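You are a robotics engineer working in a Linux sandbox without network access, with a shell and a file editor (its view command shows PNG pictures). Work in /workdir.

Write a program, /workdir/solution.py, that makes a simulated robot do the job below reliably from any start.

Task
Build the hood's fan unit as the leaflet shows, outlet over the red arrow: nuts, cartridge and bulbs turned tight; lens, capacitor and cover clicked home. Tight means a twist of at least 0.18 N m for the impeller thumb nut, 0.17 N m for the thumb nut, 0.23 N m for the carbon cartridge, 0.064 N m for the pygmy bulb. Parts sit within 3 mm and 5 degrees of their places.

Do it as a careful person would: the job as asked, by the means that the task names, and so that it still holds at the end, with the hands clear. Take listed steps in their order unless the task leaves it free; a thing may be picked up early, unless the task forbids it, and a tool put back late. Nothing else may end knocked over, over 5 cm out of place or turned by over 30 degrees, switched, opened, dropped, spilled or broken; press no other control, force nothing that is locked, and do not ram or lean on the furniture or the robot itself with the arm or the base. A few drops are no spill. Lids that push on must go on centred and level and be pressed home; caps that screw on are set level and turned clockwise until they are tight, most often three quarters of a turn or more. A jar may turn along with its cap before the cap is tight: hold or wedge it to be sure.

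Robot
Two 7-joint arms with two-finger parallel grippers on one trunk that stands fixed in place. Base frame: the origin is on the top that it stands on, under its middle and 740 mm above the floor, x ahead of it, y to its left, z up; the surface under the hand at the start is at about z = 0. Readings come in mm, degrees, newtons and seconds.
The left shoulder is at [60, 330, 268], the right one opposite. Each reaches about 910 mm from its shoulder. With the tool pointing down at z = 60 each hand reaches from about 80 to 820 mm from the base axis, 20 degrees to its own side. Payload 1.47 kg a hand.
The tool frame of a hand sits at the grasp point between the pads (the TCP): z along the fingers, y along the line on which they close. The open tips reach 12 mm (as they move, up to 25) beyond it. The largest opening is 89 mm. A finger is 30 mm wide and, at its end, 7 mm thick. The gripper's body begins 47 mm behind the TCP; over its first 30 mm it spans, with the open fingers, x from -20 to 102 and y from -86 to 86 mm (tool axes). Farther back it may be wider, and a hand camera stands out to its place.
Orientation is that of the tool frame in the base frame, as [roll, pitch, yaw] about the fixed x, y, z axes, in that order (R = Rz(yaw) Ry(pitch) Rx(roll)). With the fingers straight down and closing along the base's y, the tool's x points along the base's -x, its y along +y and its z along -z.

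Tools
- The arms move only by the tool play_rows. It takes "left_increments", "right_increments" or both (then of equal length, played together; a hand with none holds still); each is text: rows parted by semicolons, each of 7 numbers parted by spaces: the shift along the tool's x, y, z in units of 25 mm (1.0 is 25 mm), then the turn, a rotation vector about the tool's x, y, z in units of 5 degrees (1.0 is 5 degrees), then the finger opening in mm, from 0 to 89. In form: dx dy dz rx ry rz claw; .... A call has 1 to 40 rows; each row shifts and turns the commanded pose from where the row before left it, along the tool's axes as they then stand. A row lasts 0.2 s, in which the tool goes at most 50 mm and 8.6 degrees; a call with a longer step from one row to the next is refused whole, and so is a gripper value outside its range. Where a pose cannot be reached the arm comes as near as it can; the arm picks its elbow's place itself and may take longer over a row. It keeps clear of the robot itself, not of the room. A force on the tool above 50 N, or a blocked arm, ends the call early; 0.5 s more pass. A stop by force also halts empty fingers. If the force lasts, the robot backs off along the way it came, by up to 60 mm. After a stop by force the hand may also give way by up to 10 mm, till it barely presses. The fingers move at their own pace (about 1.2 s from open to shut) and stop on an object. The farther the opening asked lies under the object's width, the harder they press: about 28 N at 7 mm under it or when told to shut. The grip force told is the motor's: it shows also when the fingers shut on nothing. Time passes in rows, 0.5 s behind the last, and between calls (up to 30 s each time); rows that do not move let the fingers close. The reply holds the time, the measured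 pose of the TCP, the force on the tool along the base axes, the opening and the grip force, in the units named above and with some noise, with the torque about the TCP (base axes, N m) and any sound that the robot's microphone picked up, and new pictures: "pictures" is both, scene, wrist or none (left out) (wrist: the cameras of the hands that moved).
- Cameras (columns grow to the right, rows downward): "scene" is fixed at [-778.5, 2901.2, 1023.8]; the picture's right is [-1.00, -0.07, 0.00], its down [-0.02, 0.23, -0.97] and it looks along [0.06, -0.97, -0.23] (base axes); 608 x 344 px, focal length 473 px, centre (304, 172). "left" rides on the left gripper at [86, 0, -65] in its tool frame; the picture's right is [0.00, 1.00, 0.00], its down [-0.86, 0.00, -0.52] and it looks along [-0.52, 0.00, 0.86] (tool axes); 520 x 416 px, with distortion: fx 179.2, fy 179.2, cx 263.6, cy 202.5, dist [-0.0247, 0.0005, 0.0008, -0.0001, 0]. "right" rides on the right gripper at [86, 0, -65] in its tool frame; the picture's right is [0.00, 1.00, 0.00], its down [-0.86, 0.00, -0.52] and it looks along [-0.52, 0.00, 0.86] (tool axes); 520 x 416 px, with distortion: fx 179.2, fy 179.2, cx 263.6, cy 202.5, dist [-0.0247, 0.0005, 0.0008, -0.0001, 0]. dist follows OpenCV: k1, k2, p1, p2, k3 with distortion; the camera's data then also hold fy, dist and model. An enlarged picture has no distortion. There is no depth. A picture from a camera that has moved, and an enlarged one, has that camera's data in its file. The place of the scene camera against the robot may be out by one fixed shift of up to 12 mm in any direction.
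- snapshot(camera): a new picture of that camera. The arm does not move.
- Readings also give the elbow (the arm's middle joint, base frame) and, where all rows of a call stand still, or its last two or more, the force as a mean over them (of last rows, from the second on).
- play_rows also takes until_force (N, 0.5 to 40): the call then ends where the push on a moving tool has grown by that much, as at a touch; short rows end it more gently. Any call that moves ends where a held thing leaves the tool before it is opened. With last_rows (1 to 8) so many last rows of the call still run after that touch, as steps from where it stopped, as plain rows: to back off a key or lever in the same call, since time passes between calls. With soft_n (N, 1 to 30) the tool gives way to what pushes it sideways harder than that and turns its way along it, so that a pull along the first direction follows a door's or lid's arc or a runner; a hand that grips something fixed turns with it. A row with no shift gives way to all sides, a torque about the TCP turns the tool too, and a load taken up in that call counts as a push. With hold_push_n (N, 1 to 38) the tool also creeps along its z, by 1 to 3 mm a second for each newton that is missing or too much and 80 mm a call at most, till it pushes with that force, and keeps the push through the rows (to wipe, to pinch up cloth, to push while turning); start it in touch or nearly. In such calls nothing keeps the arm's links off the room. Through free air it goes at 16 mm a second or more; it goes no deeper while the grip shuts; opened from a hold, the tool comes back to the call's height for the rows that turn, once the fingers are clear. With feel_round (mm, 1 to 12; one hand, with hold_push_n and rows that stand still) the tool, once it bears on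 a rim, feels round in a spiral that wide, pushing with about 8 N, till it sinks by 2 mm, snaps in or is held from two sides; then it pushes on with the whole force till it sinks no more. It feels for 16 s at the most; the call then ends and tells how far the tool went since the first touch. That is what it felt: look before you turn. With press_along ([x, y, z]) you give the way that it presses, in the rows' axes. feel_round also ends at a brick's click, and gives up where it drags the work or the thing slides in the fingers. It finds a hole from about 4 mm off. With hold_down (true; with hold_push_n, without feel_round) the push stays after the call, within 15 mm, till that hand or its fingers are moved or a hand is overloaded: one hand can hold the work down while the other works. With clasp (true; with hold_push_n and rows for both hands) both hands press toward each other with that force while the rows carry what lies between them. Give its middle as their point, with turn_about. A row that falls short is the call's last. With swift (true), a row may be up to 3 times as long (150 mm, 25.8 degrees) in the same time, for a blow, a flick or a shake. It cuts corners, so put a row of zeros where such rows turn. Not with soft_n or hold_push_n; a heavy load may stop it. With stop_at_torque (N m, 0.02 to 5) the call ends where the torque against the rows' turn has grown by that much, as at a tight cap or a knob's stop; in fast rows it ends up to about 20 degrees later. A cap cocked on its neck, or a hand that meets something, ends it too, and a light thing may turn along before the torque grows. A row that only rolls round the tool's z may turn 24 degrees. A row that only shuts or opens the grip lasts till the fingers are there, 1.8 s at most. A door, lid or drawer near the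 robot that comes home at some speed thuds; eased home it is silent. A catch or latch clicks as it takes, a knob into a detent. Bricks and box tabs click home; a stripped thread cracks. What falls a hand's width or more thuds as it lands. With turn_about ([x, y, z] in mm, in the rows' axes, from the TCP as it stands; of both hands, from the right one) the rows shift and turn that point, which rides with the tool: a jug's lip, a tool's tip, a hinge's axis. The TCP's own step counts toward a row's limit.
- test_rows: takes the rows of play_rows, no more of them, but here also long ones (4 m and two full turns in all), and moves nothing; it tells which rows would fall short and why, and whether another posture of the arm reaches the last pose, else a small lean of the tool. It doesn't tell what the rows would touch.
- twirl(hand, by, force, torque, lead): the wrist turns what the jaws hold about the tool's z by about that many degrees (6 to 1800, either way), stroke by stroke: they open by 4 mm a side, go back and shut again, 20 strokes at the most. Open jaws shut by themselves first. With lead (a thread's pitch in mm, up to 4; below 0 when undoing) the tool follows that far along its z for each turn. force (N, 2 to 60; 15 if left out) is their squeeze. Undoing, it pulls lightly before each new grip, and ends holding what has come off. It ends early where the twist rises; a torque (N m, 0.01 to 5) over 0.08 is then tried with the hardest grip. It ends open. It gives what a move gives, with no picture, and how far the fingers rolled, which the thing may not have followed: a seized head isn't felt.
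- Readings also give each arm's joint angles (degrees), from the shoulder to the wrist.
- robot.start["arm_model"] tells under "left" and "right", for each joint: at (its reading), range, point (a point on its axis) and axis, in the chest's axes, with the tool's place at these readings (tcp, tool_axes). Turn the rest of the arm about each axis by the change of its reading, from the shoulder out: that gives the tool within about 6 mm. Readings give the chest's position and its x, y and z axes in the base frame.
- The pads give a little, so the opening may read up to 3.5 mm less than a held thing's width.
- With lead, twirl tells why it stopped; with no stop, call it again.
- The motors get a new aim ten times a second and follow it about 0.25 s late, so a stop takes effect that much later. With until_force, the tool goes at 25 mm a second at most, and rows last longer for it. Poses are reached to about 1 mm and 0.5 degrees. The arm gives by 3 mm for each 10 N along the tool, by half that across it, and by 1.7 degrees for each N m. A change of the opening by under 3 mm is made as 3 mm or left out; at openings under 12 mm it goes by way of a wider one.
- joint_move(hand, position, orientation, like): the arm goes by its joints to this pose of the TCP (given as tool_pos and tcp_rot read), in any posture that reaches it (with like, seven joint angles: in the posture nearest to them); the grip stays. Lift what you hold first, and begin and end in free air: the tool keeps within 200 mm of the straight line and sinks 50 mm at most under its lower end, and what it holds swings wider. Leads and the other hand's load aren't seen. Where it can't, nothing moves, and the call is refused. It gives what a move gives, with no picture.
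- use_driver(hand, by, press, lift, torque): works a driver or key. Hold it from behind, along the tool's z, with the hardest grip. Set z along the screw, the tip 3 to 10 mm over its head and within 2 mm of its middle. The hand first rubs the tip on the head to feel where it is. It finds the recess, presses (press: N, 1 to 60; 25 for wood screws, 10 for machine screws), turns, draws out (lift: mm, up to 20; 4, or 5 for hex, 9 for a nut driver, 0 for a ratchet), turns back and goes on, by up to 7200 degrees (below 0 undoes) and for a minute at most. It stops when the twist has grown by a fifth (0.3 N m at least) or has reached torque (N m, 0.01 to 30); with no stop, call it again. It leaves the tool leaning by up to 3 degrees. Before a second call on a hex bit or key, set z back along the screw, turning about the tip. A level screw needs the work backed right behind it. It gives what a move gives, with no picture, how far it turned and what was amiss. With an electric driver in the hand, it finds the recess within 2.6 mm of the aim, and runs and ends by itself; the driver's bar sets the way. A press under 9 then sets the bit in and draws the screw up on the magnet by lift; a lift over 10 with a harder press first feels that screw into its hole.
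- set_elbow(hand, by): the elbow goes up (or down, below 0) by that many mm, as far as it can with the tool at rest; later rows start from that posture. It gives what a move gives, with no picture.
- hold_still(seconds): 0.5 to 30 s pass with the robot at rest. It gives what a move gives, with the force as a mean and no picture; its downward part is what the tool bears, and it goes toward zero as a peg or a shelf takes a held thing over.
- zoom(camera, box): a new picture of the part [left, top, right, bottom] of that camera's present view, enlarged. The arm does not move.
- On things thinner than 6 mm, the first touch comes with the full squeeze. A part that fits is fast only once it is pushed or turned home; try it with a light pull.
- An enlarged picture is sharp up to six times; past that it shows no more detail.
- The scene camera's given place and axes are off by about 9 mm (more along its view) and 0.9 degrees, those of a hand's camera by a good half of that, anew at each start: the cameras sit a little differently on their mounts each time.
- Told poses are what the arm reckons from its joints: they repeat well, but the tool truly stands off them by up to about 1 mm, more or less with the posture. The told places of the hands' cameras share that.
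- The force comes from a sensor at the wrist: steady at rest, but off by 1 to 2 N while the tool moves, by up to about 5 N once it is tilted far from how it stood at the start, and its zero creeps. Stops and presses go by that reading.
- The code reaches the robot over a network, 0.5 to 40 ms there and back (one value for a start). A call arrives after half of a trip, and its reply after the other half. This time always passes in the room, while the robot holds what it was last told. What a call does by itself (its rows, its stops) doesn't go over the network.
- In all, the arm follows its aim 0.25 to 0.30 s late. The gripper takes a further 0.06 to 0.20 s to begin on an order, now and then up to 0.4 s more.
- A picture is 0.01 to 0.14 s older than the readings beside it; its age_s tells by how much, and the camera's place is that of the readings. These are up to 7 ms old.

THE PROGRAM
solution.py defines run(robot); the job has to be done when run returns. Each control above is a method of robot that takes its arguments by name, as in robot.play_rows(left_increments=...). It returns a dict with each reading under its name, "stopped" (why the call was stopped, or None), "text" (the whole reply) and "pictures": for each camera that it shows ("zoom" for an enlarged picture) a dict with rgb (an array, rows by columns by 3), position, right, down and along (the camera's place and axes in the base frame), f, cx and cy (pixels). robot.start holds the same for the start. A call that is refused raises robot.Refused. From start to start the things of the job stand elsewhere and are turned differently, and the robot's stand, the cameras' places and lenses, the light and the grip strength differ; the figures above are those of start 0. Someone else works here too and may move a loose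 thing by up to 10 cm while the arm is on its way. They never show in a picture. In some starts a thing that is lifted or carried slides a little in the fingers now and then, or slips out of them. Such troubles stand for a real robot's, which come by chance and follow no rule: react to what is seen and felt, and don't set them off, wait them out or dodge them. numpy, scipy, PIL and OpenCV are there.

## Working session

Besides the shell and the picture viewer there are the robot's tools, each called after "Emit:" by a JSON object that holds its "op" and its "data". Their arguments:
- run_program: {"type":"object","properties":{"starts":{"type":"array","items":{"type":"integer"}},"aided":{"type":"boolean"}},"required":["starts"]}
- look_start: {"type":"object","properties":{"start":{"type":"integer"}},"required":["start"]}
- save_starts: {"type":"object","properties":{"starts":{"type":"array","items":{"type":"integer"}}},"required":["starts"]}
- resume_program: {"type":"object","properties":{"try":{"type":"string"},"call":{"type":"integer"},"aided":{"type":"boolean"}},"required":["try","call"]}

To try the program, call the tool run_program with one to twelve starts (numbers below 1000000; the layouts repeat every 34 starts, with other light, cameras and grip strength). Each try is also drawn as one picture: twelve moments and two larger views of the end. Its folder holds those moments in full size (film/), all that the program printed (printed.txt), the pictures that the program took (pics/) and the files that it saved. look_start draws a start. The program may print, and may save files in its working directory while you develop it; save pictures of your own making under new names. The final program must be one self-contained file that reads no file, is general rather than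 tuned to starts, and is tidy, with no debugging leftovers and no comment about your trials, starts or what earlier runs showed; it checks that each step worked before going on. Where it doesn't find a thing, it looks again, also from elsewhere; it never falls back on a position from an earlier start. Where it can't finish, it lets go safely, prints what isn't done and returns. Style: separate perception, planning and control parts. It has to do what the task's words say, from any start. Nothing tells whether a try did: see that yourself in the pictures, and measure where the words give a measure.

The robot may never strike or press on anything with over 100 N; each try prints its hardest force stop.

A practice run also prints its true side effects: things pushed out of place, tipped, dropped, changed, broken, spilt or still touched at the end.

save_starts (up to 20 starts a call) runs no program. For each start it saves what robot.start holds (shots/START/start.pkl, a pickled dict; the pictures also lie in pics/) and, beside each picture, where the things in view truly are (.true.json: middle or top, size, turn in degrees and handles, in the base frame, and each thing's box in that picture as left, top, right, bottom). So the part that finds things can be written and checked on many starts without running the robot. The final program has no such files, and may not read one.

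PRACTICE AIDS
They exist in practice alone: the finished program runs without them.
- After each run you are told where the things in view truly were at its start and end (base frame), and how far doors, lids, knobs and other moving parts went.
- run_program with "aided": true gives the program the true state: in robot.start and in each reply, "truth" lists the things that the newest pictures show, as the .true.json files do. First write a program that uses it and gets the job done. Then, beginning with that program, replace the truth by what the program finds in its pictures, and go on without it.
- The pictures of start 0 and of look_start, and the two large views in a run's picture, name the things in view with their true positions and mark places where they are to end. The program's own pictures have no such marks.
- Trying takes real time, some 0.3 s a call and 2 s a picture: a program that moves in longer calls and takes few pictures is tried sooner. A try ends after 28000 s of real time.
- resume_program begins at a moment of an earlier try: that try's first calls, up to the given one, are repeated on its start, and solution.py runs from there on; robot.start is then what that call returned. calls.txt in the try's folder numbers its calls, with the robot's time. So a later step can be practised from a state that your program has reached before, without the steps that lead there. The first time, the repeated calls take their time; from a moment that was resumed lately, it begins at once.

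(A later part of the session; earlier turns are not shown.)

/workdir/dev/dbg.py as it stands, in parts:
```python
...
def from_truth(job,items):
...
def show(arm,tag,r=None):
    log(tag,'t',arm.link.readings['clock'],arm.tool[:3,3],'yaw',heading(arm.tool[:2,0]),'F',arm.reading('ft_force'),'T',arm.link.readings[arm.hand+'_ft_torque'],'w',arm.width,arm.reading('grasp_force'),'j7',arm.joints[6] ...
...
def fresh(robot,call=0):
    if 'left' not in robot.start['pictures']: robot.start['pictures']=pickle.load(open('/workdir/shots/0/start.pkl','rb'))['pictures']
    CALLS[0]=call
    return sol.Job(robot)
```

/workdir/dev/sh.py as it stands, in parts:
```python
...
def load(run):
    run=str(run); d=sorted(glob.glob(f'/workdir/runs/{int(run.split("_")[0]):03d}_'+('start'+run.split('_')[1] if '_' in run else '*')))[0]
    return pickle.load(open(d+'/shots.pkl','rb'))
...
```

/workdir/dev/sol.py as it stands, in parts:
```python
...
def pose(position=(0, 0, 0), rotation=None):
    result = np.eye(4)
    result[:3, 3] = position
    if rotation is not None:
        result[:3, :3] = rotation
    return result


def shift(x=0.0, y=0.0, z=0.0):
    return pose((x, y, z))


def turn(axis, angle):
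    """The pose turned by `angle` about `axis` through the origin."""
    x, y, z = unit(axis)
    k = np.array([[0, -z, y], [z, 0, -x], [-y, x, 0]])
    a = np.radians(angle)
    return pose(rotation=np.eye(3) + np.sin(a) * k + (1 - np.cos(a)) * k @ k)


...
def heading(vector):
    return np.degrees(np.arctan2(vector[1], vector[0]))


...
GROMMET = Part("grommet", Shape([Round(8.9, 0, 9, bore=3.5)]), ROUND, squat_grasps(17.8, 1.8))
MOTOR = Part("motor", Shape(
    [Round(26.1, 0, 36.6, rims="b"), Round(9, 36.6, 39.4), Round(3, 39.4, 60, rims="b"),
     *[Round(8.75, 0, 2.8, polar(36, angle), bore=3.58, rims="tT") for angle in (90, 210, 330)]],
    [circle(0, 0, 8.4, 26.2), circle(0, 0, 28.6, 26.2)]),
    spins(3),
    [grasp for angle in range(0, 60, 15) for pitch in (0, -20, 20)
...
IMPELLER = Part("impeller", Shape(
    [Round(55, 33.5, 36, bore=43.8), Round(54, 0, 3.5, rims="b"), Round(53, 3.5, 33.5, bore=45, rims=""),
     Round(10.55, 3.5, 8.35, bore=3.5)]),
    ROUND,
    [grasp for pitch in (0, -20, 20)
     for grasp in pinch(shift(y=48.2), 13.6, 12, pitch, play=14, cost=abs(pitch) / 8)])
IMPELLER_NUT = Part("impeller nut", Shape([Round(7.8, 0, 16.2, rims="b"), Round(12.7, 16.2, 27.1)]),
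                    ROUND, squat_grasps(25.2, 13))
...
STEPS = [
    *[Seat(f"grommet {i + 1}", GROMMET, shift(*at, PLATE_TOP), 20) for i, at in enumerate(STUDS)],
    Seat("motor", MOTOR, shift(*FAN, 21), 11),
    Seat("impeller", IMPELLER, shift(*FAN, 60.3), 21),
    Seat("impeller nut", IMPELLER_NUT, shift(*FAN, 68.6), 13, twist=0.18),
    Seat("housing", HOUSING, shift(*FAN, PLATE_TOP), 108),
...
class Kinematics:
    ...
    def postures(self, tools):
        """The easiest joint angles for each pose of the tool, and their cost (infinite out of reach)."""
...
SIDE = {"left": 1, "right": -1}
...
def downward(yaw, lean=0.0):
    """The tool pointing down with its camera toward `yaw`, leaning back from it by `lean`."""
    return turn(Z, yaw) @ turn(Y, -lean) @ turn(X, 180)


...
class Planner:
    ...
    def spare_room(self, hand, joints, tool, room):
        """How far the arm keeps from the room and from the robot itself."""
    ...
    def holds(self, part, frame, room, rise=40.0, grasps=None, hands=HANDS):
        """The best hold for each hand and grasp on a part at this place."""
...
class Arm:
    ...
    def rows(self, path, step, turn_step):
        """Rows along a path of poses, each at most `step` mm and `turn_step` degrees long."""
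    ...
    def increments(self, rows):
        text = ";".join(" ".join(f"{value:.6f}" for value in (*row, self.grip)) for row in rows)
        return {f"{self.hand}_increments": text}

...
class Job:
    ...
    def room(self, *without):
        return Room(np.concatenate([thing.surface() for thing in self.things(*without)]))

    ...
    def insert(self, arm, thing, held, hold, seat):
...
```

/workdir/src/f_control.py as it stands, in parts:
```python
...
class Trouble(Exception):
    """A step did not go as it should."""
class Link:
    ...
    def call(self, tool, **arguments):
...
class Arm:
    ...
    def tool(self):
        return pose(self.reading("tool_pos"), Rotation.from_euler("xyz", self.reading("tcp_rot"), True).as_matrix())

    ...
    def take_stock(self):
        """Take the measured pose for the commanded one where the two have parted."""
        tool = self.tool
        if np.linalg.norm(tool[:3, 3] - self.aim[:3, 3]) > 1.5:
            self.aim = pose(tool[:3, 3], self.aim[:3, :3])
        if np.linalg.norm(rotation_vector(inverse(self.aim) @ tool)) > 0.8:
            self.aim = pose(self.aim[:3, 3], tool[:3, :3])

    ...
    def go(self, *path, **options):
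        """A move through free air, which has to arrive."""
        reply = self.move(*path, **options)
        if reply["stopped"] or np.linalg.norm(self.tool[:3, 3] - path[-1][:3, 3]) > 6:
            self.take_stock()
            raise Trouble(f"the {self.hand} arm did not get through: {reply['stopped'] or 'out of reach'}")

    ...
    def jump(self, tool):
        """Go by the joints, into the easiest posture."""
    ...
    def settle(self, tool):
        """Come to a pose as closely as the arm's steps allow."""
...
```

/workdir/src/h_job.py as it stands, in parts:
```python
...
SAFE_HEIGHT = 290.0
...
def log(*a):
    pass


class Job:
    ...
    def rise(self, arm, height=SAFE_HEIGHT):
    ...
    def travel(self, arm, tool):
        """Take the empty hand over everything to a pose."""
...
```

```bash
cd /workdir && cat src/f_control.py src/h_job.py; cat dev/dbg.py dev/build.py dev/devtruth.py
```

```text
# =============================================================================
# Control: one arm, its gripper and its camera
# =============================================================================

class Trouble(Exception):
    """A step did not go as it should."""


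class Link:
    """The robot, with its latest readings."""

    def __init__(self, robot):
        self.robot, self.readings = robot, robot.start

    def call(self, tool, **arguments):
        try:
            reply = getattr(self.robot, tool)(**arguments)
        except self.robot.Refused as refusal:
            raise Trouble(f"{tool} was refused: {refusal}") from None
        if "left_tool_pos" in reply:
            self.readings = reply
        return reply


CAMERA = pose((86, 0, -65), np.array([[0, 1, 0], [-0.856, 0, -0.517], [-0.517, 0, 0.856]]).T)
ROW_SHIFT, ROW_TURN, MOST_ROWS = 25.0, 5.0, 40


class Arm:
    def __init__(self, link, hand):
        self.link, self.hand = link, hand
        start = link.readings
        chest = pose(start["chest position"], np.array(start["chest axes"]).T)
        self.kinematics = Kinematics(start["arm_model"][hand], chest)
        lens = start["pictures"][hand]
        self.focal, self.centre = lens["f"], np.array([lens["cx"], lens["cy"]])
        self.size = np.array(np.shape(lens["rgb"])[1::-1])
        self.mount = pose()         # how the camera sits off its told place
        self.aim = self.tool        # the commanded pose
        self.grip = FULL_OPENING    # the commanded opening

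    def reading(self, name):
        return np.array(self.link.readings[f"{self.hand}_{name}"], float)

    @property
    def tool(self):
        return pose(self.reading("tool_pos"), Rotation.from_euler("xyz", self.reading("tcp_rot"), True).as_matrix())

    @property
    def joints(self):
        return self.reading("joint angles")

    @property
    def width(self):
        return float(self.reading("width"))

    def rows(self, path, step, turn_step):
        """Rows along a path of poses, each at most `step` mm and `turn_step` degrees long."""
        knots = [self.aim, *path]
        turns = [rotation_vector(inverse(a) @ b) for a, b in zip(knots, knots[1:])]
        places = np.array([knot[:3, 3] for knot in knots])
        lengths = np.maximum(np.linalg.norm(np.diff(places, axis=0), axis=1) / step,
                             np.linalg.norm(turns, axis=1) / turn_step)
        marks = np.r_[0, np.cumsum(lengths + 1e-6)]
        rows, before = [], self.aim
        for mark in np.linspace(0, marks[-1], int(marks[-1] - 1e-3) + 2)[1:]:
            i = min(np.searchsorted(marks, mark) - 1, len(turns) - 1)
            share = (mark - marks[i]) / (marks[i + 1] - marks[i])
            after = pose(places[i] + share * (places[i + 1] - places[i]),
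                         (knots[i] @ twist(np.r_[0, 0, 0, share * turns[i]]))[:3, :3])
            change, before = inverse(before) @ after, after
            rows.append(np.r_[change[:3, 3] / ROW_SHIFT, rotation_vector(change) / ROW_TURN])
        return rows

    def increments(self, rows):
        text = ";".join(" ".join(f"{value:.6f}" for value in (*row, self.grip)) for row in rows)
        return {f"{self.hand}_increments": text}

    def play(self, rows, **options):
        """Play rows; returns the last reply."""
        for first in range(0, len(rows), MOST_ROWS):
            batch = rows[first:first + MOST_ROWS]
            reply = self.link.call("play_rows", **self.increments(batch), **options)
            for row in batch:
                self.aim = self.aim @ twist(np.r_[row[:3] * ROW_SHIFT, row[3:] * ROW_TURN])
            if reply["stopped"] or options:
                self.take_stock()
            if reply["stopped"]:
                break
        return reply

    def take_stock(self):
        """Take the measured pose for the commanded one where the two have parted."""
        tool = self.tool
        if np.linalg.norm(tool[:3, 3] - self.aim[:3, 3]) > 1.5:
            self.aim = pose(tool[:3, 3], self.aim[:3, :3])
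        if np.linalg.norm(rotation_vector(inverse(self.aim) @ tool)) > 0.8:
            self.aim = pose(self.aim[:3, 3], tool[:3, :3])

    def move(self, *path, step=42.0, turn_step=8.0, still=1, **options):
        return self.play(self.rows(path, step, turn_step) + [np.zeros(6)] * still, **options)

    def go(self, *path, **options):
        """A move through free air, which has to arrive."""
        reply = self.move(*path, **options)
        if reply["stopped"] or np.linalg.norm(self.tool[:3, 3] - path[-1][:3, 3]) > 6:
            self.take_stock()
            raise Trouble(f"the {self.hand} arm did not get through: {reply['stopped'] or 'out of reach'}")

    def reaches(self, *path):
        rows = self.rows(path, 42.0, 8.0)
        stretch = 1 + len(rows) // MOST_ROWS
        reply = self.link.call("test_rows", **self.increments(self.rows(path, 42.0 * stretch, 8.0 * stretch)))
        return "short by" not in reply["text"]

    def jump(self, tool):
        """Go by the joints, into the easiest posture."""
        joints = self.kinematics.postures([tool])[0][0]
        angles = Rotation.from_matrix(tool[:3, :3]).as_euler("xyz", degrees=True)
        reply = self.link.call("joint_move", hand=self.hand, position=tool[:3, 3].tolist(),
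                               orientation=angles.tolist(), like=joints.tolist())
        self.aim = tool
        self.take_stock()
        if reply["stopped"]:
            raise Trouble(f"the {self.hand} arm was stopped: {reply['stopped']}")

    def settle(self, tool):
        """Come to a pose as closely as the arm's steps allow."""
        self.go(tool, step=20.0)
        for _ in range(2):
            error = tool[:3, 3] - self.tool[:3, 3]
            if np.abs(error[:2]).max() < 0.62 and abs(error[2]) < 0.9:
                break
            self.go(pose(np.where(np.abs(error) > 0.55, error, 0)) @ self.aim)

        self.grip = float(np.clip(opening, 0, FULL_OPENING))
        return self.play([np.zeros(6)] * 2)

    def picture(self, box, blinds=()):
        reply = self.link.call("zoom", camera=self.hand, box=[float(value) for value in box])
        hand = Thing(Part("hand", hand_shape(round(self.width))[1]), self.tool)
        return Picture(reply["pictures"]["zoom"], self.mount, self.hand, [hand, *blinds])

    def look_at(self, points, border=10.0, blinds=()):
        """An enlarged picture that takes in these points, and `border` mm around them."""
        local = apply(inverse(self.tool @ CAMERA @ self.mount), points)
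        depth = np.maximum(local[:, 2:], 30)
        slant = local[:, :2] / depth
        low = np.maximum(self.centre + self.focal * (slant - border / depth).min(0), 0)
        high = np.minimum(self.centre + self.focal * (slant + border / depth).max(0), self.size)
        half = self.size / 2 * np.clip(((high - low) / self.size).max(), 1 / 6, 1)
        middle = np.clip((low + high) / 2, half, self.size - half)
        return self.picture([*(middle - half), *(middle + half)], blinds)


# =============================================================================
# The job
# =============================================================================

SAFE_HEIGHT = 290.0
LOOK_HEIGHT = 85.0
COARSE = (7, 6, 5, 4, 3, 2, *FINE)


def log(*a):
    pass


class Job:
    def __init__(self, robot):
        self.link = Link(robot)
        self.arms = {hand: Arm(self.link, hand) for hand in HANDS}
        self.planner = Planner({hand: arm.kinematics for hand, arm in self.arms.items()})
        self.plate, self.loose, self.mounted = None, [], {}
        self.parked = set()

    # ---- the world

    def assembly(self):
        return [self.plate, *(Thing(seat.part, self.plate.frame @ frame) for seat, frame in self.mounted.items())]

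    def things(self, *without):
        return [thing for thing in (*self.assembly(), *self.loose, *self.planner.fixtures) if thing not in without]

    def room(self, *without):
        return Room(np.concatenate([thing.surface() for thing in self.things(*without)]))

    def spots(self, room):
        grid = np.stack(np.meshgrid(np.arange(150, 480, 20.0), np.arange(-600, 700, 20.0)), -1).reshape(-1, 2)
        free = cKDTree(room.points[:, :2]).query(grid)[0]
        score = np.minimum(free, 130) - 0.05 * np.abs(grid[:, 0] - 380)
        return [grid[np.argmax(np.where((grid[:, 1] >= low) & (grid[:, 1] < high), score, -99))]
                for low, high in ((-300, 0), (0, 300), (300, 600))]

    # ---- getting about

    def rise(self, arm, height=SAFE_HEIGHT):
        if arm.aim[2, 3] < height - 20:
            for z in np.arange(height, arm.aim[2, 3] + 10, -30):
                above = shift(z=z - arm.aim[2, 3]) @ arm.aim
                if np.isfinite(arm.kinematics.postures([above])[1][0]):
                    arm.move(above, still=0)
                    break
            arm.take_stock()

    def park(self, arm):
        if arm.hand not in self.parked:
            self.rise(arm)
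            arm.jump(parking(arm.hand))
            self.parked.add(arm.hand)

    def use(self, hand):
        for other in self.arms.values():
            if other.hand != hand:
                self.park(other)
        self.parked.discard(hand)
        return self.arms[hand]

    def travel(self, arm, tool):
        """Take the empty hand over everything to a pose."""
        self.rise(arm)
        heights = np.arange(max(SAFE_HEIGHT - tool[2, 3], 0), -1, -30)
        above = [shift(z=z) @ tool for z in heights]
        costs = arm.kinematics.postures(above)[1]
        arm.jump(above[np.argmax(costs < costs.min() + 3)])
        arm.go(tool)

    # ---- seeing

    def calibrate(self, arm):
        centre = apply(self.plate.frame, [0, 0, PLATE_TOP])
        corners = apply(self.plate.frame, PLATE.shape.solids[0].corners(1))
        views = []
        for yaw in range(0, 360, 15):
            for distance, elevation, lean in ((330, 62, 0), (400, 45, 0), (470, 40, 10)):
                tool = downward(yaw, -lean)
                eye = centre + distance * np.r_[np.cos(np.radians(elevation)) * np.array(polar(1, yaw)), np.sin(np.radians(elevation))]
                tool[:3, 3] = eye - apply(tool, CAMERA[:3, 3])
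                if tool[0, 3] < 560 and eye[0] < 600 and arm.kinematics.postures([tool])[1][0] < 1.0:
                    views.append(tool)
                    break
        turns = [arm.kinematics.postures([v])[0][0][6] for v in views]
        order = np.argsort(turns)
        pictures = []
        for i in order[np.linspace(0, len(order) - 1, 4).round().astype(int)]:
            arm.jump(views[i])
            arm.move(views[i], still=0)
            pictures.append(arm.look_at(corners, 5))
        fit = fit_edges(pictures, [self.plate], self.plate.frame, [5, 5, 0.7, 0.05, 0.05, 1.5], (10, 10, 8, 8, *COARSE),
                        mount_freedom=np.array([5, 5, 5, 0.6, 0.6, 0.6]))
        arm.mount = fit.mount
        self.plate.frame = fit.motion @ self.plate.frame
        log("mount", arm.hand, fit.mount[:3, 3], rotation_vector(fit.mount), "plate", self.plate.frame[:3, 3], heading(self.plate.frame[:2, 0]), fit.support)

    def relook(self, arm, thing, doubt, spreads):
        picture = arm.look_at(thing.surface(), 2 * doubt + 6)
        round_part = len(thing.part.symmetry) == len(ROUND) and thing.frame[2, 2] > 0.9
        fit = fit_edges([picture], [thing], pose(thing.middle), doubt * (LEVEL + YAW * (not round_part)), spreads, self.things(thing))
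        log("relook", thing.part.name, apply(fit.motion, thing.middle) - thing.middle, rotation_vector(fit.motion), fit.support, fit.points)
        thing.frame = fit.motion @ thing.frame
        return fit

    def pick(self, arm, thing, hold):
        thing.frame = hold.frame
        arm.grip = hold.grasp.opening
        self.travel(arm, shift(z=LOOK_HEIGHT) @ hold.tool)
        if self.relook(arm, thing, 5, COARSE).support < 0.4:
            raise Trouble("not there")
        tool = thing.frame @ hold.grasp.frame
        tips = apply(tool, [0, 0, finger_reach(hold.grasp.width)])[2]
        arm.settle(shift(z=min(thing.surface()[:, 2].max() - tips + 10, 50)) @ tool)
        reply = arm.move(shift(z=tool[2, 3] - arm.tool[2, 3]) @ arm.aim, step=5, until_force=6)
        log("down", reply["stopped"], arm.tool[:3, 3] - tool[:3, 3])
        arm.set_grip(hold.grasp.width - (4 if thing.part is GROMMET else 9))
        log("gripped", arm.width, arm.reading("grasp_force"), arm.reading("ft_force"))
        self.relook(arm, thing, 1.5, (2, 1.5, *FINE))
        held = inverse(arm.tool) @ thing.frame
        arm.go(shift(z=30) @ arm.aim, step=12, still=2)
        log("lifted", arm.width, arm.reading("ft_force"), arm.reading("ft_torque"))
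        return held

    def carry(self, arm, thing, held, tool):
        body = np.r_[hand_outline(round(arm.width))[1], apply(held, thinned(thing.part.shape.surface, 10))]
        path = self.planner.route(arm.hand, arm.aim, arm.joints, tool, body, self.room(thing))
        if path and arm.reaches(*path):
            log("carry at", path[0][2, 3])
            arm.go(*path, step=35)
        else:
            log("carry by joints", path is None)
            self.travel(arm, tool)
        log("posture", arm.joints, arm.kinematics.postures([tool])[0][0])

    def in_hand(self, arm, thing, held):
        thing.frame = arm.tool @ held
        picture = arm.look_at(thing.surface(), 12)
        fit = fit_edges([picture], [thing], arm.tool, [0.5, 0.3, 1.5, 0.7, 2.5, 0.7], (3, 2.5, 2, 1.5, *FINE), self.things(thing))
        change = inverse(arm.tool) @ fit.motion @ arm.tool
        log("in hand", change[:3, 3], rotation_vector(change), fit.support, fit.points)
        thing.frame = fit.motion @ thing.frame
        return inverse(arm.tool) @ thing.frame, picture

    def set_down(self, arm, thing, held, hold):
        self.carry(arm, thing, held, shift(z=15) @ hold.frame @ inverse(held))
        held, _ = self.in_hand(arm, thing, held)
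        tool = hold.frame @ inverse(held)
        arm.go(shift(z=6) @ tool)
        reply = arm.move(shift(z=-4) @ tool, step=2, until_force=3)
        log("set down", reply["stopped"], arm.tool[2, 3] - tool[2, 3], arm.reading("ft_force"))
        thing.frame = hold.frame
        arm.set_grip(hold.grasp.opening)
        arm.go(shift(z=60) @ arm.aim, step=20)

    def insert(self, arm, thing, held, hold, seat):
        spin = inverse(self.plate.frame @ seat.frame) @ hold.frame
        self.carry(arm, thing, held, shift(z=seat.entry + 12) @ hold.frame @ inverse(held))
        held, close = self.in_hand(arm, thing, held)
        wide = arm.look_at(self.plate.surface(), 0)
        fit = fit_edges([close, wide], self.assembly(), self.plate.frame, [1.5, 1.5, 0.5, 0, 0, 0.3], (2, 1.5, *FINE), [thing])
        log("plate", apply(fit.motion, hold.frame[:3, 3]) - hold.frame[:3, 3], rotation_vector(fit.motion), fit.support, fit.points)
        self.plate.frame = fit.motion @ self.plate.frame
        goal = self.plate.frame @ seat.frame @ spin
        tool = goal @ inverse(held)
        arm.settle(shift(z=seat.entry + 4) @ tool)
        log("aligned", arm.tool[:3, 3] - tool[:3, 3], rotation_vector(arm.tool @ inverse(tool)), arm.reading("ft_force"))
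        for force in (4, 8):
            reply = arm.move(shift(z=tool[2, 3] - 3 - arm.tool[2, 3]) @ arm.aim, step=2.5, until_force=force, still=0)
            log("pushed", force, reply["stopped"], arm.tool[:3, 3] - tool[:3, 3], arm.reading("ft_force"), arm.reading("ft_torque"))
            if arm.tool[2, 3] - tool[2, 3] < 1.5:
                break
        held, _ = self.in_hand(arm, thing, held)
        log("part above seat", (inverse(goal) @ thing.frame)[:3, 3])
        return tool

    def bring(self, seat):
        for _ in range(6):
            goal = self.plate.frame @ seat.frame
            thing = min((t for t in self.loose if t.part is seat.part), key=lambda t: np.linalg.norm(t.middle - goal[:3, 3]))
            room = self.room(thing)
            pick, place, final = self.planner.transfer(thing, goal, seat.entry + 15, room, self.spots(room))
            log("==", seat.name, pick.hand, seat.part.grasps.index(pick.grasp), round(pick.cost, 1), round(place.cost, 1), final, "t", self.link.readings["clock"])
            arm = self.use(pick.hand)
            held = self.pick(arm, thing, pick)
            if final:
                tool = self.insert(arm, thing, held, place, seat)
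                return arm, thing, place, tool
            self.set_down(arm, thing, held, place)
import sol, pickle, os
from devtruth import *
np.set_printoptions(precision=2,suppress=True,linewidth=200)
N=[0]; CALLS=[0]
def log(*a):
    print('[%d]'%CALLS[0],*[round(float(x),2) if isinstance(x,(float,np.floating)) else x for x in a],flush=True)
sol.log=log
_fit=sol.fit_edges
def draw(p,things,others,motion):
    im=(255*(p.rgb[...,::-1]/255.)**0.7).astype(np.uint8).copy()
    pts,_=sol.visible_edges(p,[Thing(t.part,motion@t.frame) for t in things],others)
    for u,v in p.project(pts)[0]: im[int(v+.5),int(u+.5)]=(0,255,0)
    return im[::-1,::-1]
def fit(pictures,things,pivot,freedom,spreads=FINE,others=(),**k):
    f=_fit(pictures,things,pivot,freedom,spreads,others,**k)
    if SAVE[0]:
        for p in pictures:
            N[0]+=1; cv2.imwrite('f%03d_c%d_%s.jpg'%(N[0],CALLS[0],things[0].part.name.replace(' ','')),draw(p,things,others,f.motion),[1,92])
    return f
SAVE=[True]
sol.fit_edges=fit
_call=sol.Link.call
TRUTH={}
def call(self,tool,**k):
    CALLS[0]+=1
    r=_call(self,tool,**k)
    if r.get('truth'): self.truth=r['truth']
    return r
sol.Link.call=call
def extra(r): return [x for x in r['text'].split('\n') if not x.startswith(('left_','right_','chest','clock','truth'))]
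def from_truth(job,items):
    for t in items:
        th=thing(t)
        if th is None: continue
        if th.part is PLATE:
            if job.plate is None: job.plate=th
            continue
        if job.plate is not None and np.abs(apply(inverse(job.plate.frame),th.middle)[:2]/[150,125]).max()<1: continue
        old=[o for o in job.loose if o.part is th.part and np.linalg.norm(o.middle-th.middle)<12]
        if not old: job.loose.append(th)
def _ids():
    d={'P'+k:v for k,v in vars(sol).items() if isinstance(v,sol.Part)}
    d.update({'S'+s.name:s for s in sol.STEPS})
    for k,p in list(d.items()):
        if isinstance(p,sol.Part): d.update({k+'g%d'%i:g for i,g in enumerate(p.grasps)})
    return d
def save(job,*more):
    ids={id(v):k for k,v in _ids().items()}; ids[id(job.link.robot)]='robot'
    class P(pickle.Pickler):
        def persistent_id(self,o): return ids.get(id(o))
    r=job.link.readings; job.link.readings={k:v for k,v in r.items() if k!='pictures'}
    P(open('state_%d.pkl'%CALLS[0],'wb')).dump((job,*more)); job.link.readings=r
def restore(robot,run,call):
    import glob
    ids=_ids(); ids['robot']=robot
    class U(pickle.Unpickler):
        def persistent_load(self,k): return ids[k]
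    CALLS[0]=call
    return U(open(glob.glob('/workdir/runs/%03d_*/state_%d.pkl'%(run,call))[0],'rb')).load()
def show(arm,tag,r=None):
    log(tag,'t',arm.link.readings['clock'],arm.tool[:3,3],'yaw',heading(arm.tool[:2,0]),'F',arm.reading('ft_force'),'T',arm.link.readings[arm.hand+'_ft_torque'],'w',arm.width,arm.reading('grasp_force'),'j7',arm.joints[6],*(extra(r) if r else []))
def snap(arm,points,border,name):
    p=arm.look_at(points,border); cv2.imwrite('s_c%d_%s.jpg'%(CALLS[0],name),(255*(p.rgb[::-1,::-1,::-1]/255.)**0.7).astype(np.uint8)); return p
def fresh(robot,call=0):
    if 'left' not in robot.start['pictures']: robot.start['pictures']=pickle.load(open('/workdir/shots/0/start.pkl','rb'))['pictures']
    CALLS[0]=call
    return sol.Job(robot)
import glob,sys
s=''.join(open(f).read() for f in sorted(glob.glob('/workdir/src/?_*.py')))
open('/workdir/dev/sol.py','w').write(s)
if 'final' in sys.argv: open('/workdir/solution.py','w').write(s)
from sol import *
NAMES={'fan plate':PLATE,'rubber grommet':GROMMET,'fan motor':MOTOR,'impeller':IMPELLER,'impeller thumb nut':IMPELLER_NUT,'fan housing':HOUSING,'fan guard':GUARD,'thumb nut':THUMB_NUT,'carbon cartridge':CARTRIDGE,'pygmy bulb':BULB,'lamp lens':LENS,'capacitor':CAPACITOR,'terminal cover':COVER,'bulb holder':HOLDER}
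def thing(t):
    p=NAMES.get(t['name'])
    if p is None: return None
    R=turn(Z,t['yaw'])
    mid=np.array([0,0,t['size'][2]/2.])
    if p is MOTOR: mid[1]=9
    if p is HOUSING: mid[:2]=1,6.3
    if t['tilt']>45:
        if p is BULB: R=R@turn(Y,-90)
        else: R=R@turn(Y,90)
    F=pose(t['centre'])@R@pose(-mid)
    return Thing(p,F)
```

```bash
cd /workdir && cat solution.py; ls dev/ runs/013_start16 runs/009_start16 | head -80; cat runs/013_start16/printed.txt | tail -20; cat runs/009_start16/solution.py; cat dev/t_plan.py dev/truth.py dev/t_probe.py dev/t_over.py
```

```text
import sys; sys.path.insert(0,'/workdir/dev')
from dbg import *
def run(robot):
    shots,T,start=pickle.load(open('/workdir/runs/009_start16/survey.pkl','rb'))
    job=fresh(robot,152)
    from_truth(job,T); job.plate.frame=shift(344.3,-10,0)@turn(Z,-90)
    M=pickle.load(open('/workdir/runs/009_start16/mount.pkl','rb'))
    for h,a in job.arms.items(): a.mount=M[h]; a.aim=a.tool
    job.arms['left'].grip=27
    job.loose=[t for t in job.loose if t.part not in(GROMMET,MOTOR,IMPELLER)]
    for s in STEPS[:5]: job.mounted[s]=s.frame
    seat=STEPS[5]
    arm,th,hold,tool=job.bring(seat); save(job,arm,th,hold,tool)
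    imp=job.assembly()[-1].surface()
    show(arm,'set'); snap(arm,imp,0,'a')
    for i in range(3):
        r=job.link.call('twirl',hand=arm.hand,by=360,force=15,torque=0.25,lead=1.0); show(arm,'twirl',r); snap(arm,imp,0,'b')
dev/:
__pycache__
build.py
cal0.pkl
cams.py
dbg.py
devtruth.py
lib0.py
m2.py
m3.py
m_cal.py
m_parts.py
m_plate.py
met.py
mont.py
sh.py
sol.py
t_kin.py
t_over.py
t_plan.py
t_probe.py
tab.py
tab.txt
truth.py

runs/009_start16:
calls.txt
f001_c38_plate.jpg
f002_c38_plate.jpg
f003_c38_plate.jpg
f004_c38_plate.jpg
f005_c52_plate.jpg
f006_c52_plate.jpg
f007_c52_plate.jpg
f008_c52_plate.jpg
f009_c56_grommet.jpg
f010_c60_grommet.jpg
f011_c64_grommet.jpg
f012_c65_plate.jpg
f013_c65_plate.jpg
f014_c69_grommet.jpg
f015_c72_grommet.jpg
f016_c76_grommet.jpg
f017_c80_grommet.jpg
f018_c84_grommet.jpg
f019_c85_plate.jpg
f020_c85_plate.jpg
f021_c88_grommet.jpg
f022_c91_grommet.jpg
f023_c96_grommet.jpg
f024_c101_grommet.jpg
f025_c105_grommet.jpg
f026_c106_plate.jpg
f027_c106_plate.jpg
f028_c110_grommet.jpg
f029_c113_grommet.jpg
f030_c118_motor.jpg
f031_c122_motor.jpg
f032_c126_motor.jpg
f033_c127_plate.jpg
f034_c127_plate.jpg
f035_c130_motor.jpg
f036_c133_motor.jpg
f037_c138_impeller.jpg
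f038_c142_impeller.jpg
f039_c146_impeller.jpg
f040_c147_plate.jpg
f041_c147_plate.jpg
f042_c150_impeller.jpg
f043_c153_impeller.jpg
film
film.png
mount.pkl
pics
printed.txt
solution.py
survey.pkl

runs/013_start16:
calls.txt
  File "solution.py", line 13, in run
    arm,th,hold,tool=job.bring(seat); save(job,arm,th,hold,tool)
                     ~~~~~~~~~^^^^^^
  File "/workdir/dev/sol.py", line 1235, in bring
    held = self.pick(arm, thing, pick)
  File "/workdir/dev/sol.py", line 1159, in pick
    self.travel(arm, shift(z=LOOK_HEIGHT) @ hold.tool)
    ~~~~~~~~~~~^^^^^^^^^^^^^^^^^^^^^^^^^^^^^^^^^^^^^^^
  File "/workdir/dev/sol.py", line 1118, in travel
    arm.jump(above[np.argmax(costs < costs.min() + 3)])
    ~~~~~~~~^^^^^^^^^^^^^^^^^^^^^^^^^^^^^^^^^^^^^^^^^^^
  File "/workdir/dev/sol.py", line 1012, in jump
    reply = self.link.call("joint_move", hand=self.hand, position=tool[:3, 3].tolist(),
                           orientation=angles.tolist(), like=joints.tolist())
  File "/workdir/dev/dbg.py", line 26, in call
    r=_call(self,tool,**k)
  File "/workdir/dev/sol.py", line 911, in call
    raise Trouble(f"{tool} was refused: {refusal}") from None
sol.Trouble: joint_move was refused: it found no way there; nothing moved
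import sys; sys.path.insert(0,'/workdir/dev')
from dbg import *
def survey(job):
    shots=[]; T=[]
    order=sorted(HANDS,key=lambda h:-abs(job.arms[h].tool[1,3]))
    for h in order: job.park(job.arms[h])
    for h,ys in(('right',(-640,-400,-160)),('left',(800,560,320,80))):
        arm=job.use(h); side=SIDE[h]
        for i,y in enumerate(ys):
            tool=downward(side*90,12); tool[:3,3]=np.array([340,y,450])-apply(tool,CAMERA[:3,3])
            if i==0: arm.jump(tool)
            arm.go(tool)
            for box in([110,0,410,240],[0,0,520,416]):
                r=job.link.call('zoom',camera=h,box=box); shots.append(dict(r['pictures']['zoom'],hand=h,tool=arm.tool,joints={k:a.joints for k,a in job.arms.items()},width=arm.width,tag=f'{h}{y}'))
                T+=job.link.truth
    pickle.dump((shots,T,{k:v for k,v in job.link.robot.start.items()}),open('survey.pkl','wb'))
    return T
def run(robot):
    job=Job(robot)
    T=survey(job); from_truth(job,T); log(len(job.loose),'things')
    for h in HANDS: job.calibrate(job.use(h))
    pickle.dump({h:a.mount for h,a in job.arms.items()},open('mount.pkl','wb'))
    for seat in STEPS[:6]:
        arm,th,hold,tool=job.bring(seat)
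        if seat.twist: break
        arm.set_grip(hold.grasp.opening); arm.go(shift(z=60)@arm.aim,step=20)
        job.relook(arm,th,1.5,FINE)
        job.loose.remove(th); job.mounted[seat]=seat.frame@(inverse(job.plate.frame@seat.frame)@hold.frame if seat.part is MOTOR and 0 else pose())
    pickle.dump((job.plate.frame,[(t.part.name,t.frame) for t in job.loose],{h:a.mount for h,a in job.arms.items()},tool),open('state.pkl','wb'))
import time,pickle,sys
from devtruth import *
from truth import truth
np.set_printoptions(precision=1,suppress=True,linewidth=180)
for s in map(int,sys.argv[1:]):
    st=pickle.load(open(f'../shots/{s}/start.pkl','rb'))
    P=Planner({h:Kinematics(st['arm_model'][h],pose(st['chest position'])) for h in HANDS})
    things=[t for t in map(thing,truth(s)) if t]
    plate=[t for t in things if t.part is PLATE][0]
    loose=[t for t in things if t is not plate]; done=[]
    print('start',s,plate.frame[:2,3],heading(plate.frame[:2,0]))
    for seat in STEPS:
        c=[t for t in loose if t.part is seat.part]
        goal=plate.frame@seat.frame
        if c:
            th=c[0]; loose.remove(th); t0=time.time(); out=[]
            room=Room(np.concatenate([t.surface() for t in [plate,*loose,*done,*P.fixtures]]))
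            g=np.stack(np.meshgrid(np.arange(150,480,20),np.arange(-600,700,20)),-1).reshape(-1,2).astype(float)
            d=cKDTree(room.points[:,:2]).query(g)[0]; spots=[]
            for lo,hi in((-600,-200),(-200,0),(0,200),(200,600)):
                m=(g[:,1]>=lo)&(g[:,1]<hi); i=np.argmax(np.where(m,np.minimum(d,130)-0.05*np.abs(g[:,0]-380),-99)); spots.append(g[i])
            for k in range(4):
                r=P.transfer(th,goal,seat.entry+15,room,spots)
                if not r: out.append('NONE at %s'%th.middle); break
                a,b,fin=r; out.append('%s g%d %.1f %.1f'%(a.hand[0],seat.part.grasps.index(a.grasp),a.cost,b.cost)+('' if fin else ' via %s'%b.frame[:3,3]))
                if fin: break
                th=Thing(seat.part,b.frame)
            print('  ',seat.name,' | '.join(out),'%.1fs'%(time.time()-t0))
        done.append(Thing(seat.part,goal))
import json,numpy as np
def truth(s):
    T={}
    for c in('scene','left','right'):
        for t in json.load(open(f'/workdir/shots/{s}/pics/000_{c}.true.json'))['things']: T[(t['name'],*t['centre'])]=t
    return list(T.values())
if __name__=='__main__':
  import collections
  for s in range(34):
    T=truth(s); cnt=collections.Counter(t['name'] for t in T)
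    P=[t for t in T if t['name']=='fan plate'][0]['centre']
    o=[]
    for t in T:
        c=np.array(t['centre'][:2]); l=np.linalg.norm(c-[60,330]); r=np.linalg.norm(c-[60,-330])
        if min(l,r)<260: o.append('%s %s L%d R%d'%(t['name'].replace('rubber ','').replace('fan ',''),c.astype(int).tolist(),l,r))
    print(s,len(T),cnt['rubber grommet'],cnt['thumb nut'],P[:2],'; '.join(o))
import pickle,re
from sol import *
np.set_printoptions(precision=1,suppress=True,linewidth=180)
out,ql,K=pickle.load(open('../runs/012_start16/probe.pkl','rb'))
print(ql,K['left'].joint_points(ql)[0])
for az,z,rel,path,text in out:
    m=re.search(r'short: row ([\d, ]+) \(row \d+: ([^;]*)',text)
    rows=[int(x) for x in m.group(1).split(',')] if m else []
    r=[np.linalg.norm(p[:2,3]-[60,330]) for p in path]
    ok=[i for i in range(len(path)) if i+1 not in rows]
    i=ok[-1] if ok else None
    d=''
    if ok:
        P=apply(path[i],hand_shape(89)[0].surface); rr=np.linalg.norm(P[:,:2]-[60,330],axis=1); j=rr.argmin(); d='closest %.0f at z %.0f'%(rr[j],P[j,2])
    print(az,z,rel,'n',len(path),'last ok r',r[i] if ok else None,'min tested',r[-1],d,rows[:3],m.group(2)[-20:] if m else text[:40])
import pickle,cv2
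from mont import mont
from sol import *
shots,T,start=pickle.load(open('../runs/009_start16/survey.pkl','rb'))
M=pickle.load(open('../runs/009_start16/mount.pkl','rb'))
mast=Shape([Round(48,0,70),Block((150,50),70,110,(-40,0)),Round(15,110,500,(-60,0))],clear=True)
leaf=Shape([Block((1,1),0,1)],outline([(-210,-96,0),(210,-96,0),(210,40,265),(-210,40,265)])+outline([(-210,-96,0),(-210,96,0),(210,96,0),(210,-96,0)]),clear=True)
things=[Thing(Part('m',mast),pose()),Thing(Part('l',leaf),shift(662,-50)@turn(Z,-92))]
ims=[]
for i in (5,13,11,3):
    s=shots[i]; p=Picture(s,M[s['hand']],s['hand'],[])
    im=cv2.resize((255*(p.rgb[...,::-1]/255.)**0.7).astype(np.uint8),None,fx=1.8,fy=1.8,interpolation=cv2.INTER_CUBIC)
    for u,v in p.project(visible_edges(p,things,[])[0])[0]: cv2.circle(im,(int(u*1.8+.9),int(v*1.8+.9)),1,(0,255,0),-1)
    ims.append(im)
mont(ims,'../v/a.png',2)
```

View /workdir/start0/pics/000_scene.png

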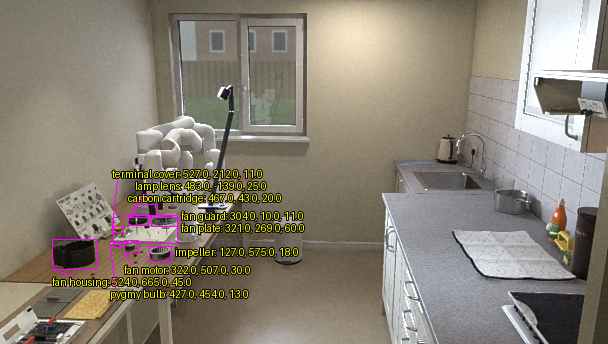

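```bash
cd /workdir && tail -8 runs/013_start16/calls.txt | cut -c1-400; head -20 runs/013_start16/printed.txt; ls runs/013_start16 runs/012_start16; cat runs/012_start16/solution.py; cat runs/011_start16/solution.py; cat runs/011_start16/printed.txt | cut -c1-300
```

```text
147 203.2 s zoom
148 204.5 s play_rows
149 207.6 s play_rows
150 207.7 s zoom
151 209.1 s play_rows
152 210.5 s play_rows
153 214.9 s play_rows
154 218.8 s joint_move
[152] == impeller nut right 0 0.0 2.6 True t 210.5
Traceback (most recent call last):
  File "solution.py", line 13, in run
    arm,th,hold,tool=job.bring(seat); save(job,arm,th,hold,tool)
                     ~~~~~~~~~^^^^^^
  File "/workdir/dev/sol.py", line 1235, in bring
    held = self.pick(arm, thing, pick)
  File "/workdir/dev/sol.py", line 1159, in pick
    self.travel(arm, shift(z=LOOK_HEIGHT) @ hold.tool)
    ~~~~~~~~~~~^^^^^^^^^^^^^^^^^^^^^^^^^^^^^^^^^^^^^^^
  File "/workdir/dev/sol.py", line 1118, in travel
    arm.jump(above[np.argmax(costs < costs.min() + 3)])
    ~~~~~~~~^^^^^^^^^^^^^^^^^^^^^^^^^^^^^^^^^^^^^^^^^^^
  File "/workdir/dev/sol.py", line 1012, in jump
    reply = self.link.call("joint_move", hand=self.hand, position=tool[:3, 3].tolist(),
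runs/012_start16:
calls.txt
film
film.png
printed.txt
probe.pkl
solution.py

runs/013_start16:
calls.txt
film
film.png
printed.txt
solution.py
import sys,re; sys.path.insert(0,'/workdir/dev')
from dbg import *
def run(robot):
    job=fresh(robot); arm=job.use('right'); job.rise(arm)
    arm.jump(shift(450,-200,300)@downward(0)); arm.jump(shift(380,100,300)@downward(90))
    out=[]; first=0
    for az in(-90,-55,-20):
      for z in(30,120,220,300):
        for rel in(0,45,90,180,-90):
            yaw=az+rel
            path=[shift(*(np.array([60,330])+polar(r,az)),z)@downward(yaw) for r in range(260,70,-10)]
            c=arm.kinematics.postures(path)[1]
            path=[p for p,k in zip(path,c) if k<6]
            if len(path)<5: continue
            rows=[];b=arm.aim
            for p in path:
                ch=inverse(b)@p; b=p; rows.append(np.r_[ch[:3,3]/25,rotation_vector(ch)/5])
            r=job.link.call('test_rows',**arm.increments(rows))
            if first<2 and 'short by' in r['text']: print(r['text'][:900]); first+=1
            out.append((az,z,rel,path,r['text']))
    pickle.dump((out,job.arms['left'].joints,job.planner.kinematics),open('probe.pkl','wb'))
    for z in (290,200):
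        try: arm.jump(shift(172,217,z)@downward(-45)); print('ok',z)
        except Trouble as e: print(z,e)
import sys,re; sys.path.insert(0,'/workdir/dev')
from dbg import *
def run(robot):
    job=Job(robot); arm=job.use('right'); job.rise(arm)
    arm.jump(shift(450,-200,300)@downward(0)); arm.jump(shift(380,100,300)@downward(90))
    out=[]; first=0
    for az in(-90,-55,-20):
      for z in(30,120,220,300):
        for rel in(0,45,90,180,-90):
            yaw=az+rel
            path=[shift(*(np.array([60,330])+polar(r,az)),z)@downward(yaw) for r in range(260,70,-10)]
            c=arm.kinematics.postures(path)[1]
            path=[p for p,k in zip(path,c) if k<6]
            if len(path)<5: continue
            rows=[];b=arm.aim
            for p in path:
                ch=inverse(b)@p; b=p; rows.append(np.r_[ch[:3,3]/25,rotation_vector(ch)/5])
            r=job.link.call('test_rows',**arm.increments(rows))
            if first<2 and 'short by' in r['text']: print(r['text'][:900]); first+=1
            out.append((az,z,rel,path,r['text']))
    pickle.dump((out,job.arms['left'].joints,job.planner.kinematics),open('probe.pkl','wb'))
    for z in (290,200):
        try: arm.jump(shift(172,217,z)@downward(-45)); print('ok',z)
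        except Trouble as e: print(z,e)
Traceback (most recent call last):
  File "solution.py", line 4, in run
    job=Job(robot); arm=job.use('right'); job.rise(arm)
  File "/workdir/dev/sol.py", line 1044, in __init__
    self.arms = {hand: Arm(self.link, hand) for hand in HANDS}
                       ~~~^^^^^^^^^^^^^^^^^
  File "/workdir/dev/sol.py", line 905, in __init__
    lens = start["pictures"][hand]
           ~~~~~~~~~~~~~~~~~^^^^^^
KeyError: 'left'
```

View /workdir/runs/009_start16/film.png

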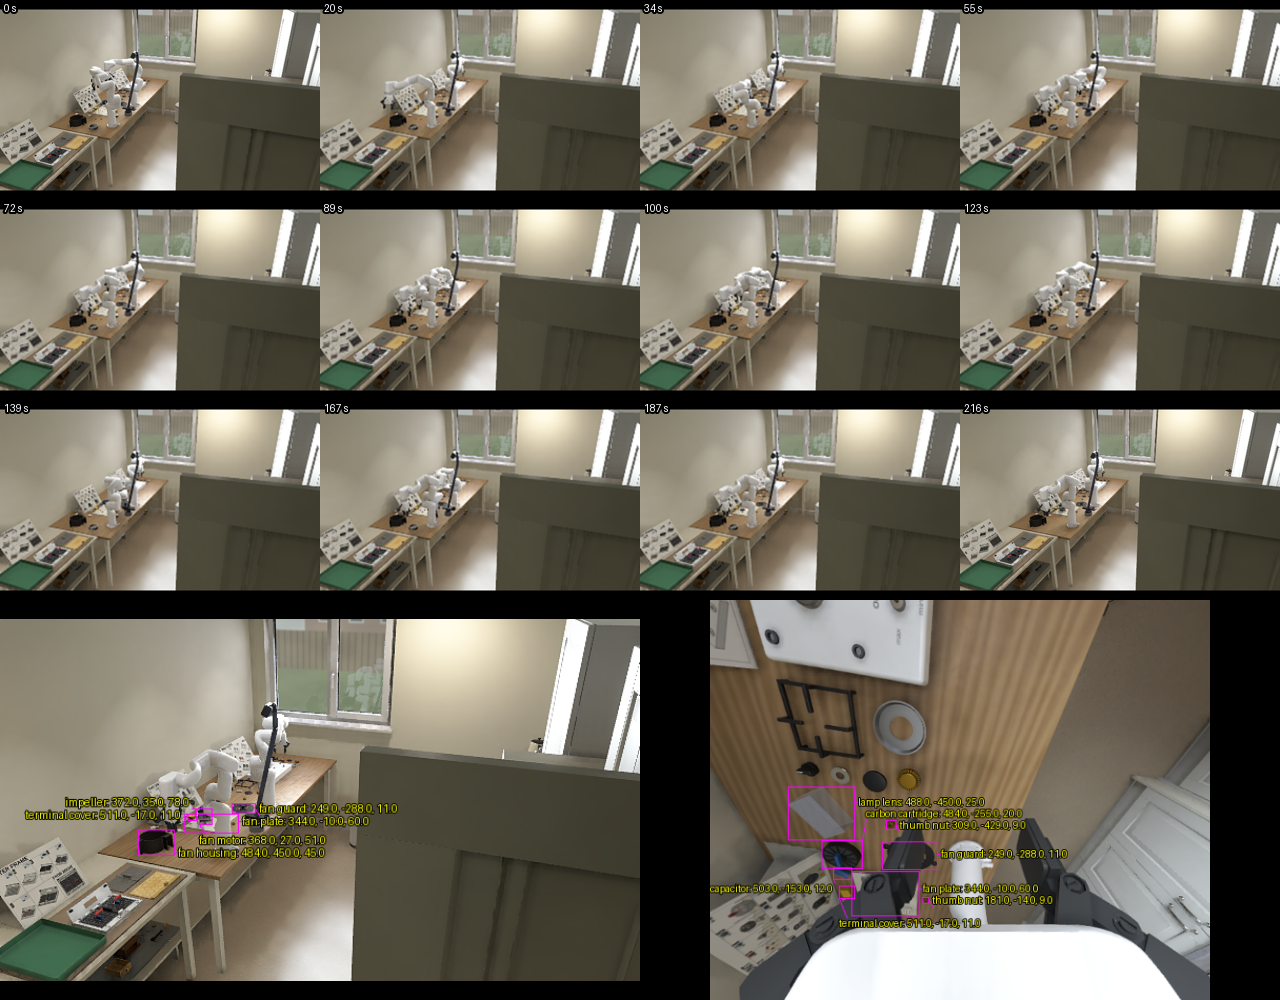

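```bash
cd /workdir && python - <<'E'
import re
s=open('src/h_job.py').read()
old=s[s.index("    def travel(self"):s.index("    # ---- seeing")]
new='''    def travel(self, arm, tool):
        """Take the hand over everything to a pose."""
        self.rise(arm)
        heights = np.arange(max(SAFE_HEIGHT - tool[2, 3], 0), -1, -30)
        above = [shift(z=z) @ tool for z in heights]
        costs = arm.kinematics.postures(above)[1]
        above = above[np.argmax(costs < costs.min() + 3)]
        middle = np.array([400, SIDE[arm.hand] * 200, above[2, 3]])
        for detour in (None, shift(330, SIDE[arm.hand] * 560, 340) @ downward(SIDE[arm.hand] * 45)):
            if detour is not None:
                arm.jump(detour)
            for share in (0, 0.25, 0.5, 1):
                if arm.jump(pose(share * (middle - above[:3, 3])) @ above):
                    log("jumped", share, detour is not None)
                    return arm.go(above, tool)
        raise Trouble(f"the {arm.hand} arm found no way")

'''
s=s.replace(old,new)
open('src/h_job.py','w').write(s)
s=open('src/f_control.py').read()
old=s[s.index("    def jump(self"):s.index("    def settle(self")]
new='''    def jump(self, tool):
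        """Go by the joints, into the easiest posture. Returns whether there was a way."""
        joints = self.kinematics.postures([tool])[0][0]
        angles = Rotation.from_matrix(tool[:3, :3]).as_euler("xyz", degrees=True)
        try:
            reply = self.link.call("joint_move", hand=self.hand, position=tool[:3, 3].tolist(),
                                   orientation=angles.tolist(), like=joints.tolist())
        except Trouble:
            return False
        self.aim = tool
        self.take_stock()
        if reply["stopped"]:
            raise Trouble(f"the {self.hand} arm was stopped: {reply['stopped']}")
        return True

'''
s=s.replace(old,new)
open('src/f_control.py','w').write(s)
E
python dev/build.py
```

```text
(no output)
```

Emit:
{"op": "resume_program", "data": {"try": "009_start16", "call": 152, "aided": true}}

```text
start 16: the program crashed; ended at 224 s after 5 calls; force stops 0; side effects: none; picture: runs/014_start16/film.png
truly, at the start (base frame, mm): fan plate middle [344.0, -10.0, 60.0], turned -90.0 degrees; rubber grommet middle [336.0, 261.0, 5.0], turned -156.0 degrees; rubber grommet middle [274.0, 233.0, 5.0], turned -170.0 degrees; fan motor middle [119.0, 104.0, 30.0], turned 158.0 degrees; impeller middle [235.0, 472.0, 18.0], turned -174.0 degrees; fan housing middle [484.0, 450.0, 45.0], turned 74.0 degrees; fan guard middle [249.0, -288.0, 11.0], turned -20.0 degrees; impeller thumb nut middle [172.0, 217.0, 14.0], turned 71.0 degrees; thumb nut middle [309.0, -429.0, 9.0], turned -105.0 degrees; thumb nut middle [181.0, -14.0, 9.0], turned 68.0 degrees; carbon cartridge middle [484.0, -255.0, 20.0], turned -90.0 degrees; pygmy bulb middle [453.0, 209.0, 13.0], turned -164.0 degrees; pygmy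 bulb middle [645.0, 225.0, 13.0], turned -135.0 degrees; lamp lens middle [488.0, -450.0, 25.0], turned -149.0 degrees; capacitor middle [503.0, -153.0, 12.0], turned 151.0 degrees; terminal cover middle [511.0, -17.0, 11.0], turned -81.0 degrees
truly, at the end (base frame, mm): fan plate middle [344.0, -10.0, 60.0], turned -90.0 degrees; rubber grommet middle [408.0, 35.0, 17.0], turned -65.0 degrees; rubber grommet middle [354.0, 66.0, 17.0], turned 120.0 degrees; fan motor middle [368.0, 27.0, 51.0], turned 151.0 degrees; impeller middle [372.0, 35.0, 78.0], turned 90.0 degrees; fan housing middle [484.0, 450.0, 45.0], turned 74.0 degrees; fan guard middle [249.0, -288.0, 11.0], turned -20.0 degrees; impeller thumb nut middle [172.0, 217.0, 14.0], turned 71.0 degrees; thumb nut middle [309.0, -429.0, 9.0], turned -105.0 degrees; thumb nut middle [181.0, -14.0, 9.0], turned 68.0 degrees; carbon cartridge middle [484.0, -255.0, 20.0], turned -90.0 degrees; pygmy bulb middle [453.0, 209.0, 13.0], turned -164.0 degrees; lamp lens middle [488.0, -450.0, 25.0], turned -149.0 degrees; capacitor middle [503.0, -153.0, 12.0], turned 151.0 degrees; terminal cover middle [511.0, -17.0, 11.0], turned -81.0 degrees
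[152] == impeller nut right 0 0.0 2.6 True t 210.5
[156] jumped 0.25 False
Traceback (most recent call last):
  File "solution.py", line 13, in run
    arm,th,hold,tool=job.bring(seat); save(job,arm,th,hold,tool)
                     ~~~~~~~~~^^^^^^
  File "/workdir/dev/sol.py", line 1247, in bring
    held = self.pick(arm, thing, pick)
  File "/workdir/dev/sol.py", line 1171, in pick
    self.travel(arm, shift(z=LOOK_HEIGHT) @ hold.tool)
    ~~~~~~~~~~~^^^^^^^^^^^^^^^^^^^^^^^^^^^^^^^^^^^^^^^
  File "/workdir/dev/sol.py", line 1130, in travel
    return arm.go(above, tool)
           ~~~~~~^^^^^^^^^^^^^
  File "/workdir/dev/sol.py", line 1000, in go
    raise Trouble(f"the {self.hand} arm did not get through: {reply['stopped'] or 'out of reach'}")
sol.Trouble: the right arm did not get through: out of reach
```

```bash
cd /workdir && cat > solution.py <<'E'
import sys; sys.path.insert(0,'/workdir/dev')
from dbg import *
def run(robot):
    job=fresh(robot,156)
    arm=job.arms['right']
    show(arm,'at'); log(arm.joints, job.arms['left'].joints)
    shots,T,start=pickle.load(open('/workdir/runs/009_start16/survey.pkl','rb'))
    from_truth(job,T); job.plate.frame=shift(344.3,-10,0)@turn(Z,-90)
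    job.loose=[t for t in job.loose if t.part not in(GROMMET,MOTOR,IMPELLER)]
    for s in STEPS[:5]: job.mounted[s]=s.frame
    th=[t for t in job.loose if t.part is IMPELLER_NUT][0]
    H=job.planner.holds(th.part,th.frame,job.room(th))
    for (h,g),hold in H.items():
        log(h,th.part.grasps.index(g),hold.cost,heading(hold.tool[:2,0]))
    for yaw in range(-180,180,30):
      for z in (290,200,110,25):
        tool=shift(172,217,z)@downward(yaw)
        q,c=arm.kinematics.postures([tool])
        r=job.link.call('test_rows',**arm.increments(arm.rows([tool],200,40)))
        log(yaw,z,q[0],c[0],job.planner.spare_room('right',q[0],tool,job.room(th)),r['text'][:330].replace('\n',' '))
E
```

```text
(no output)
```

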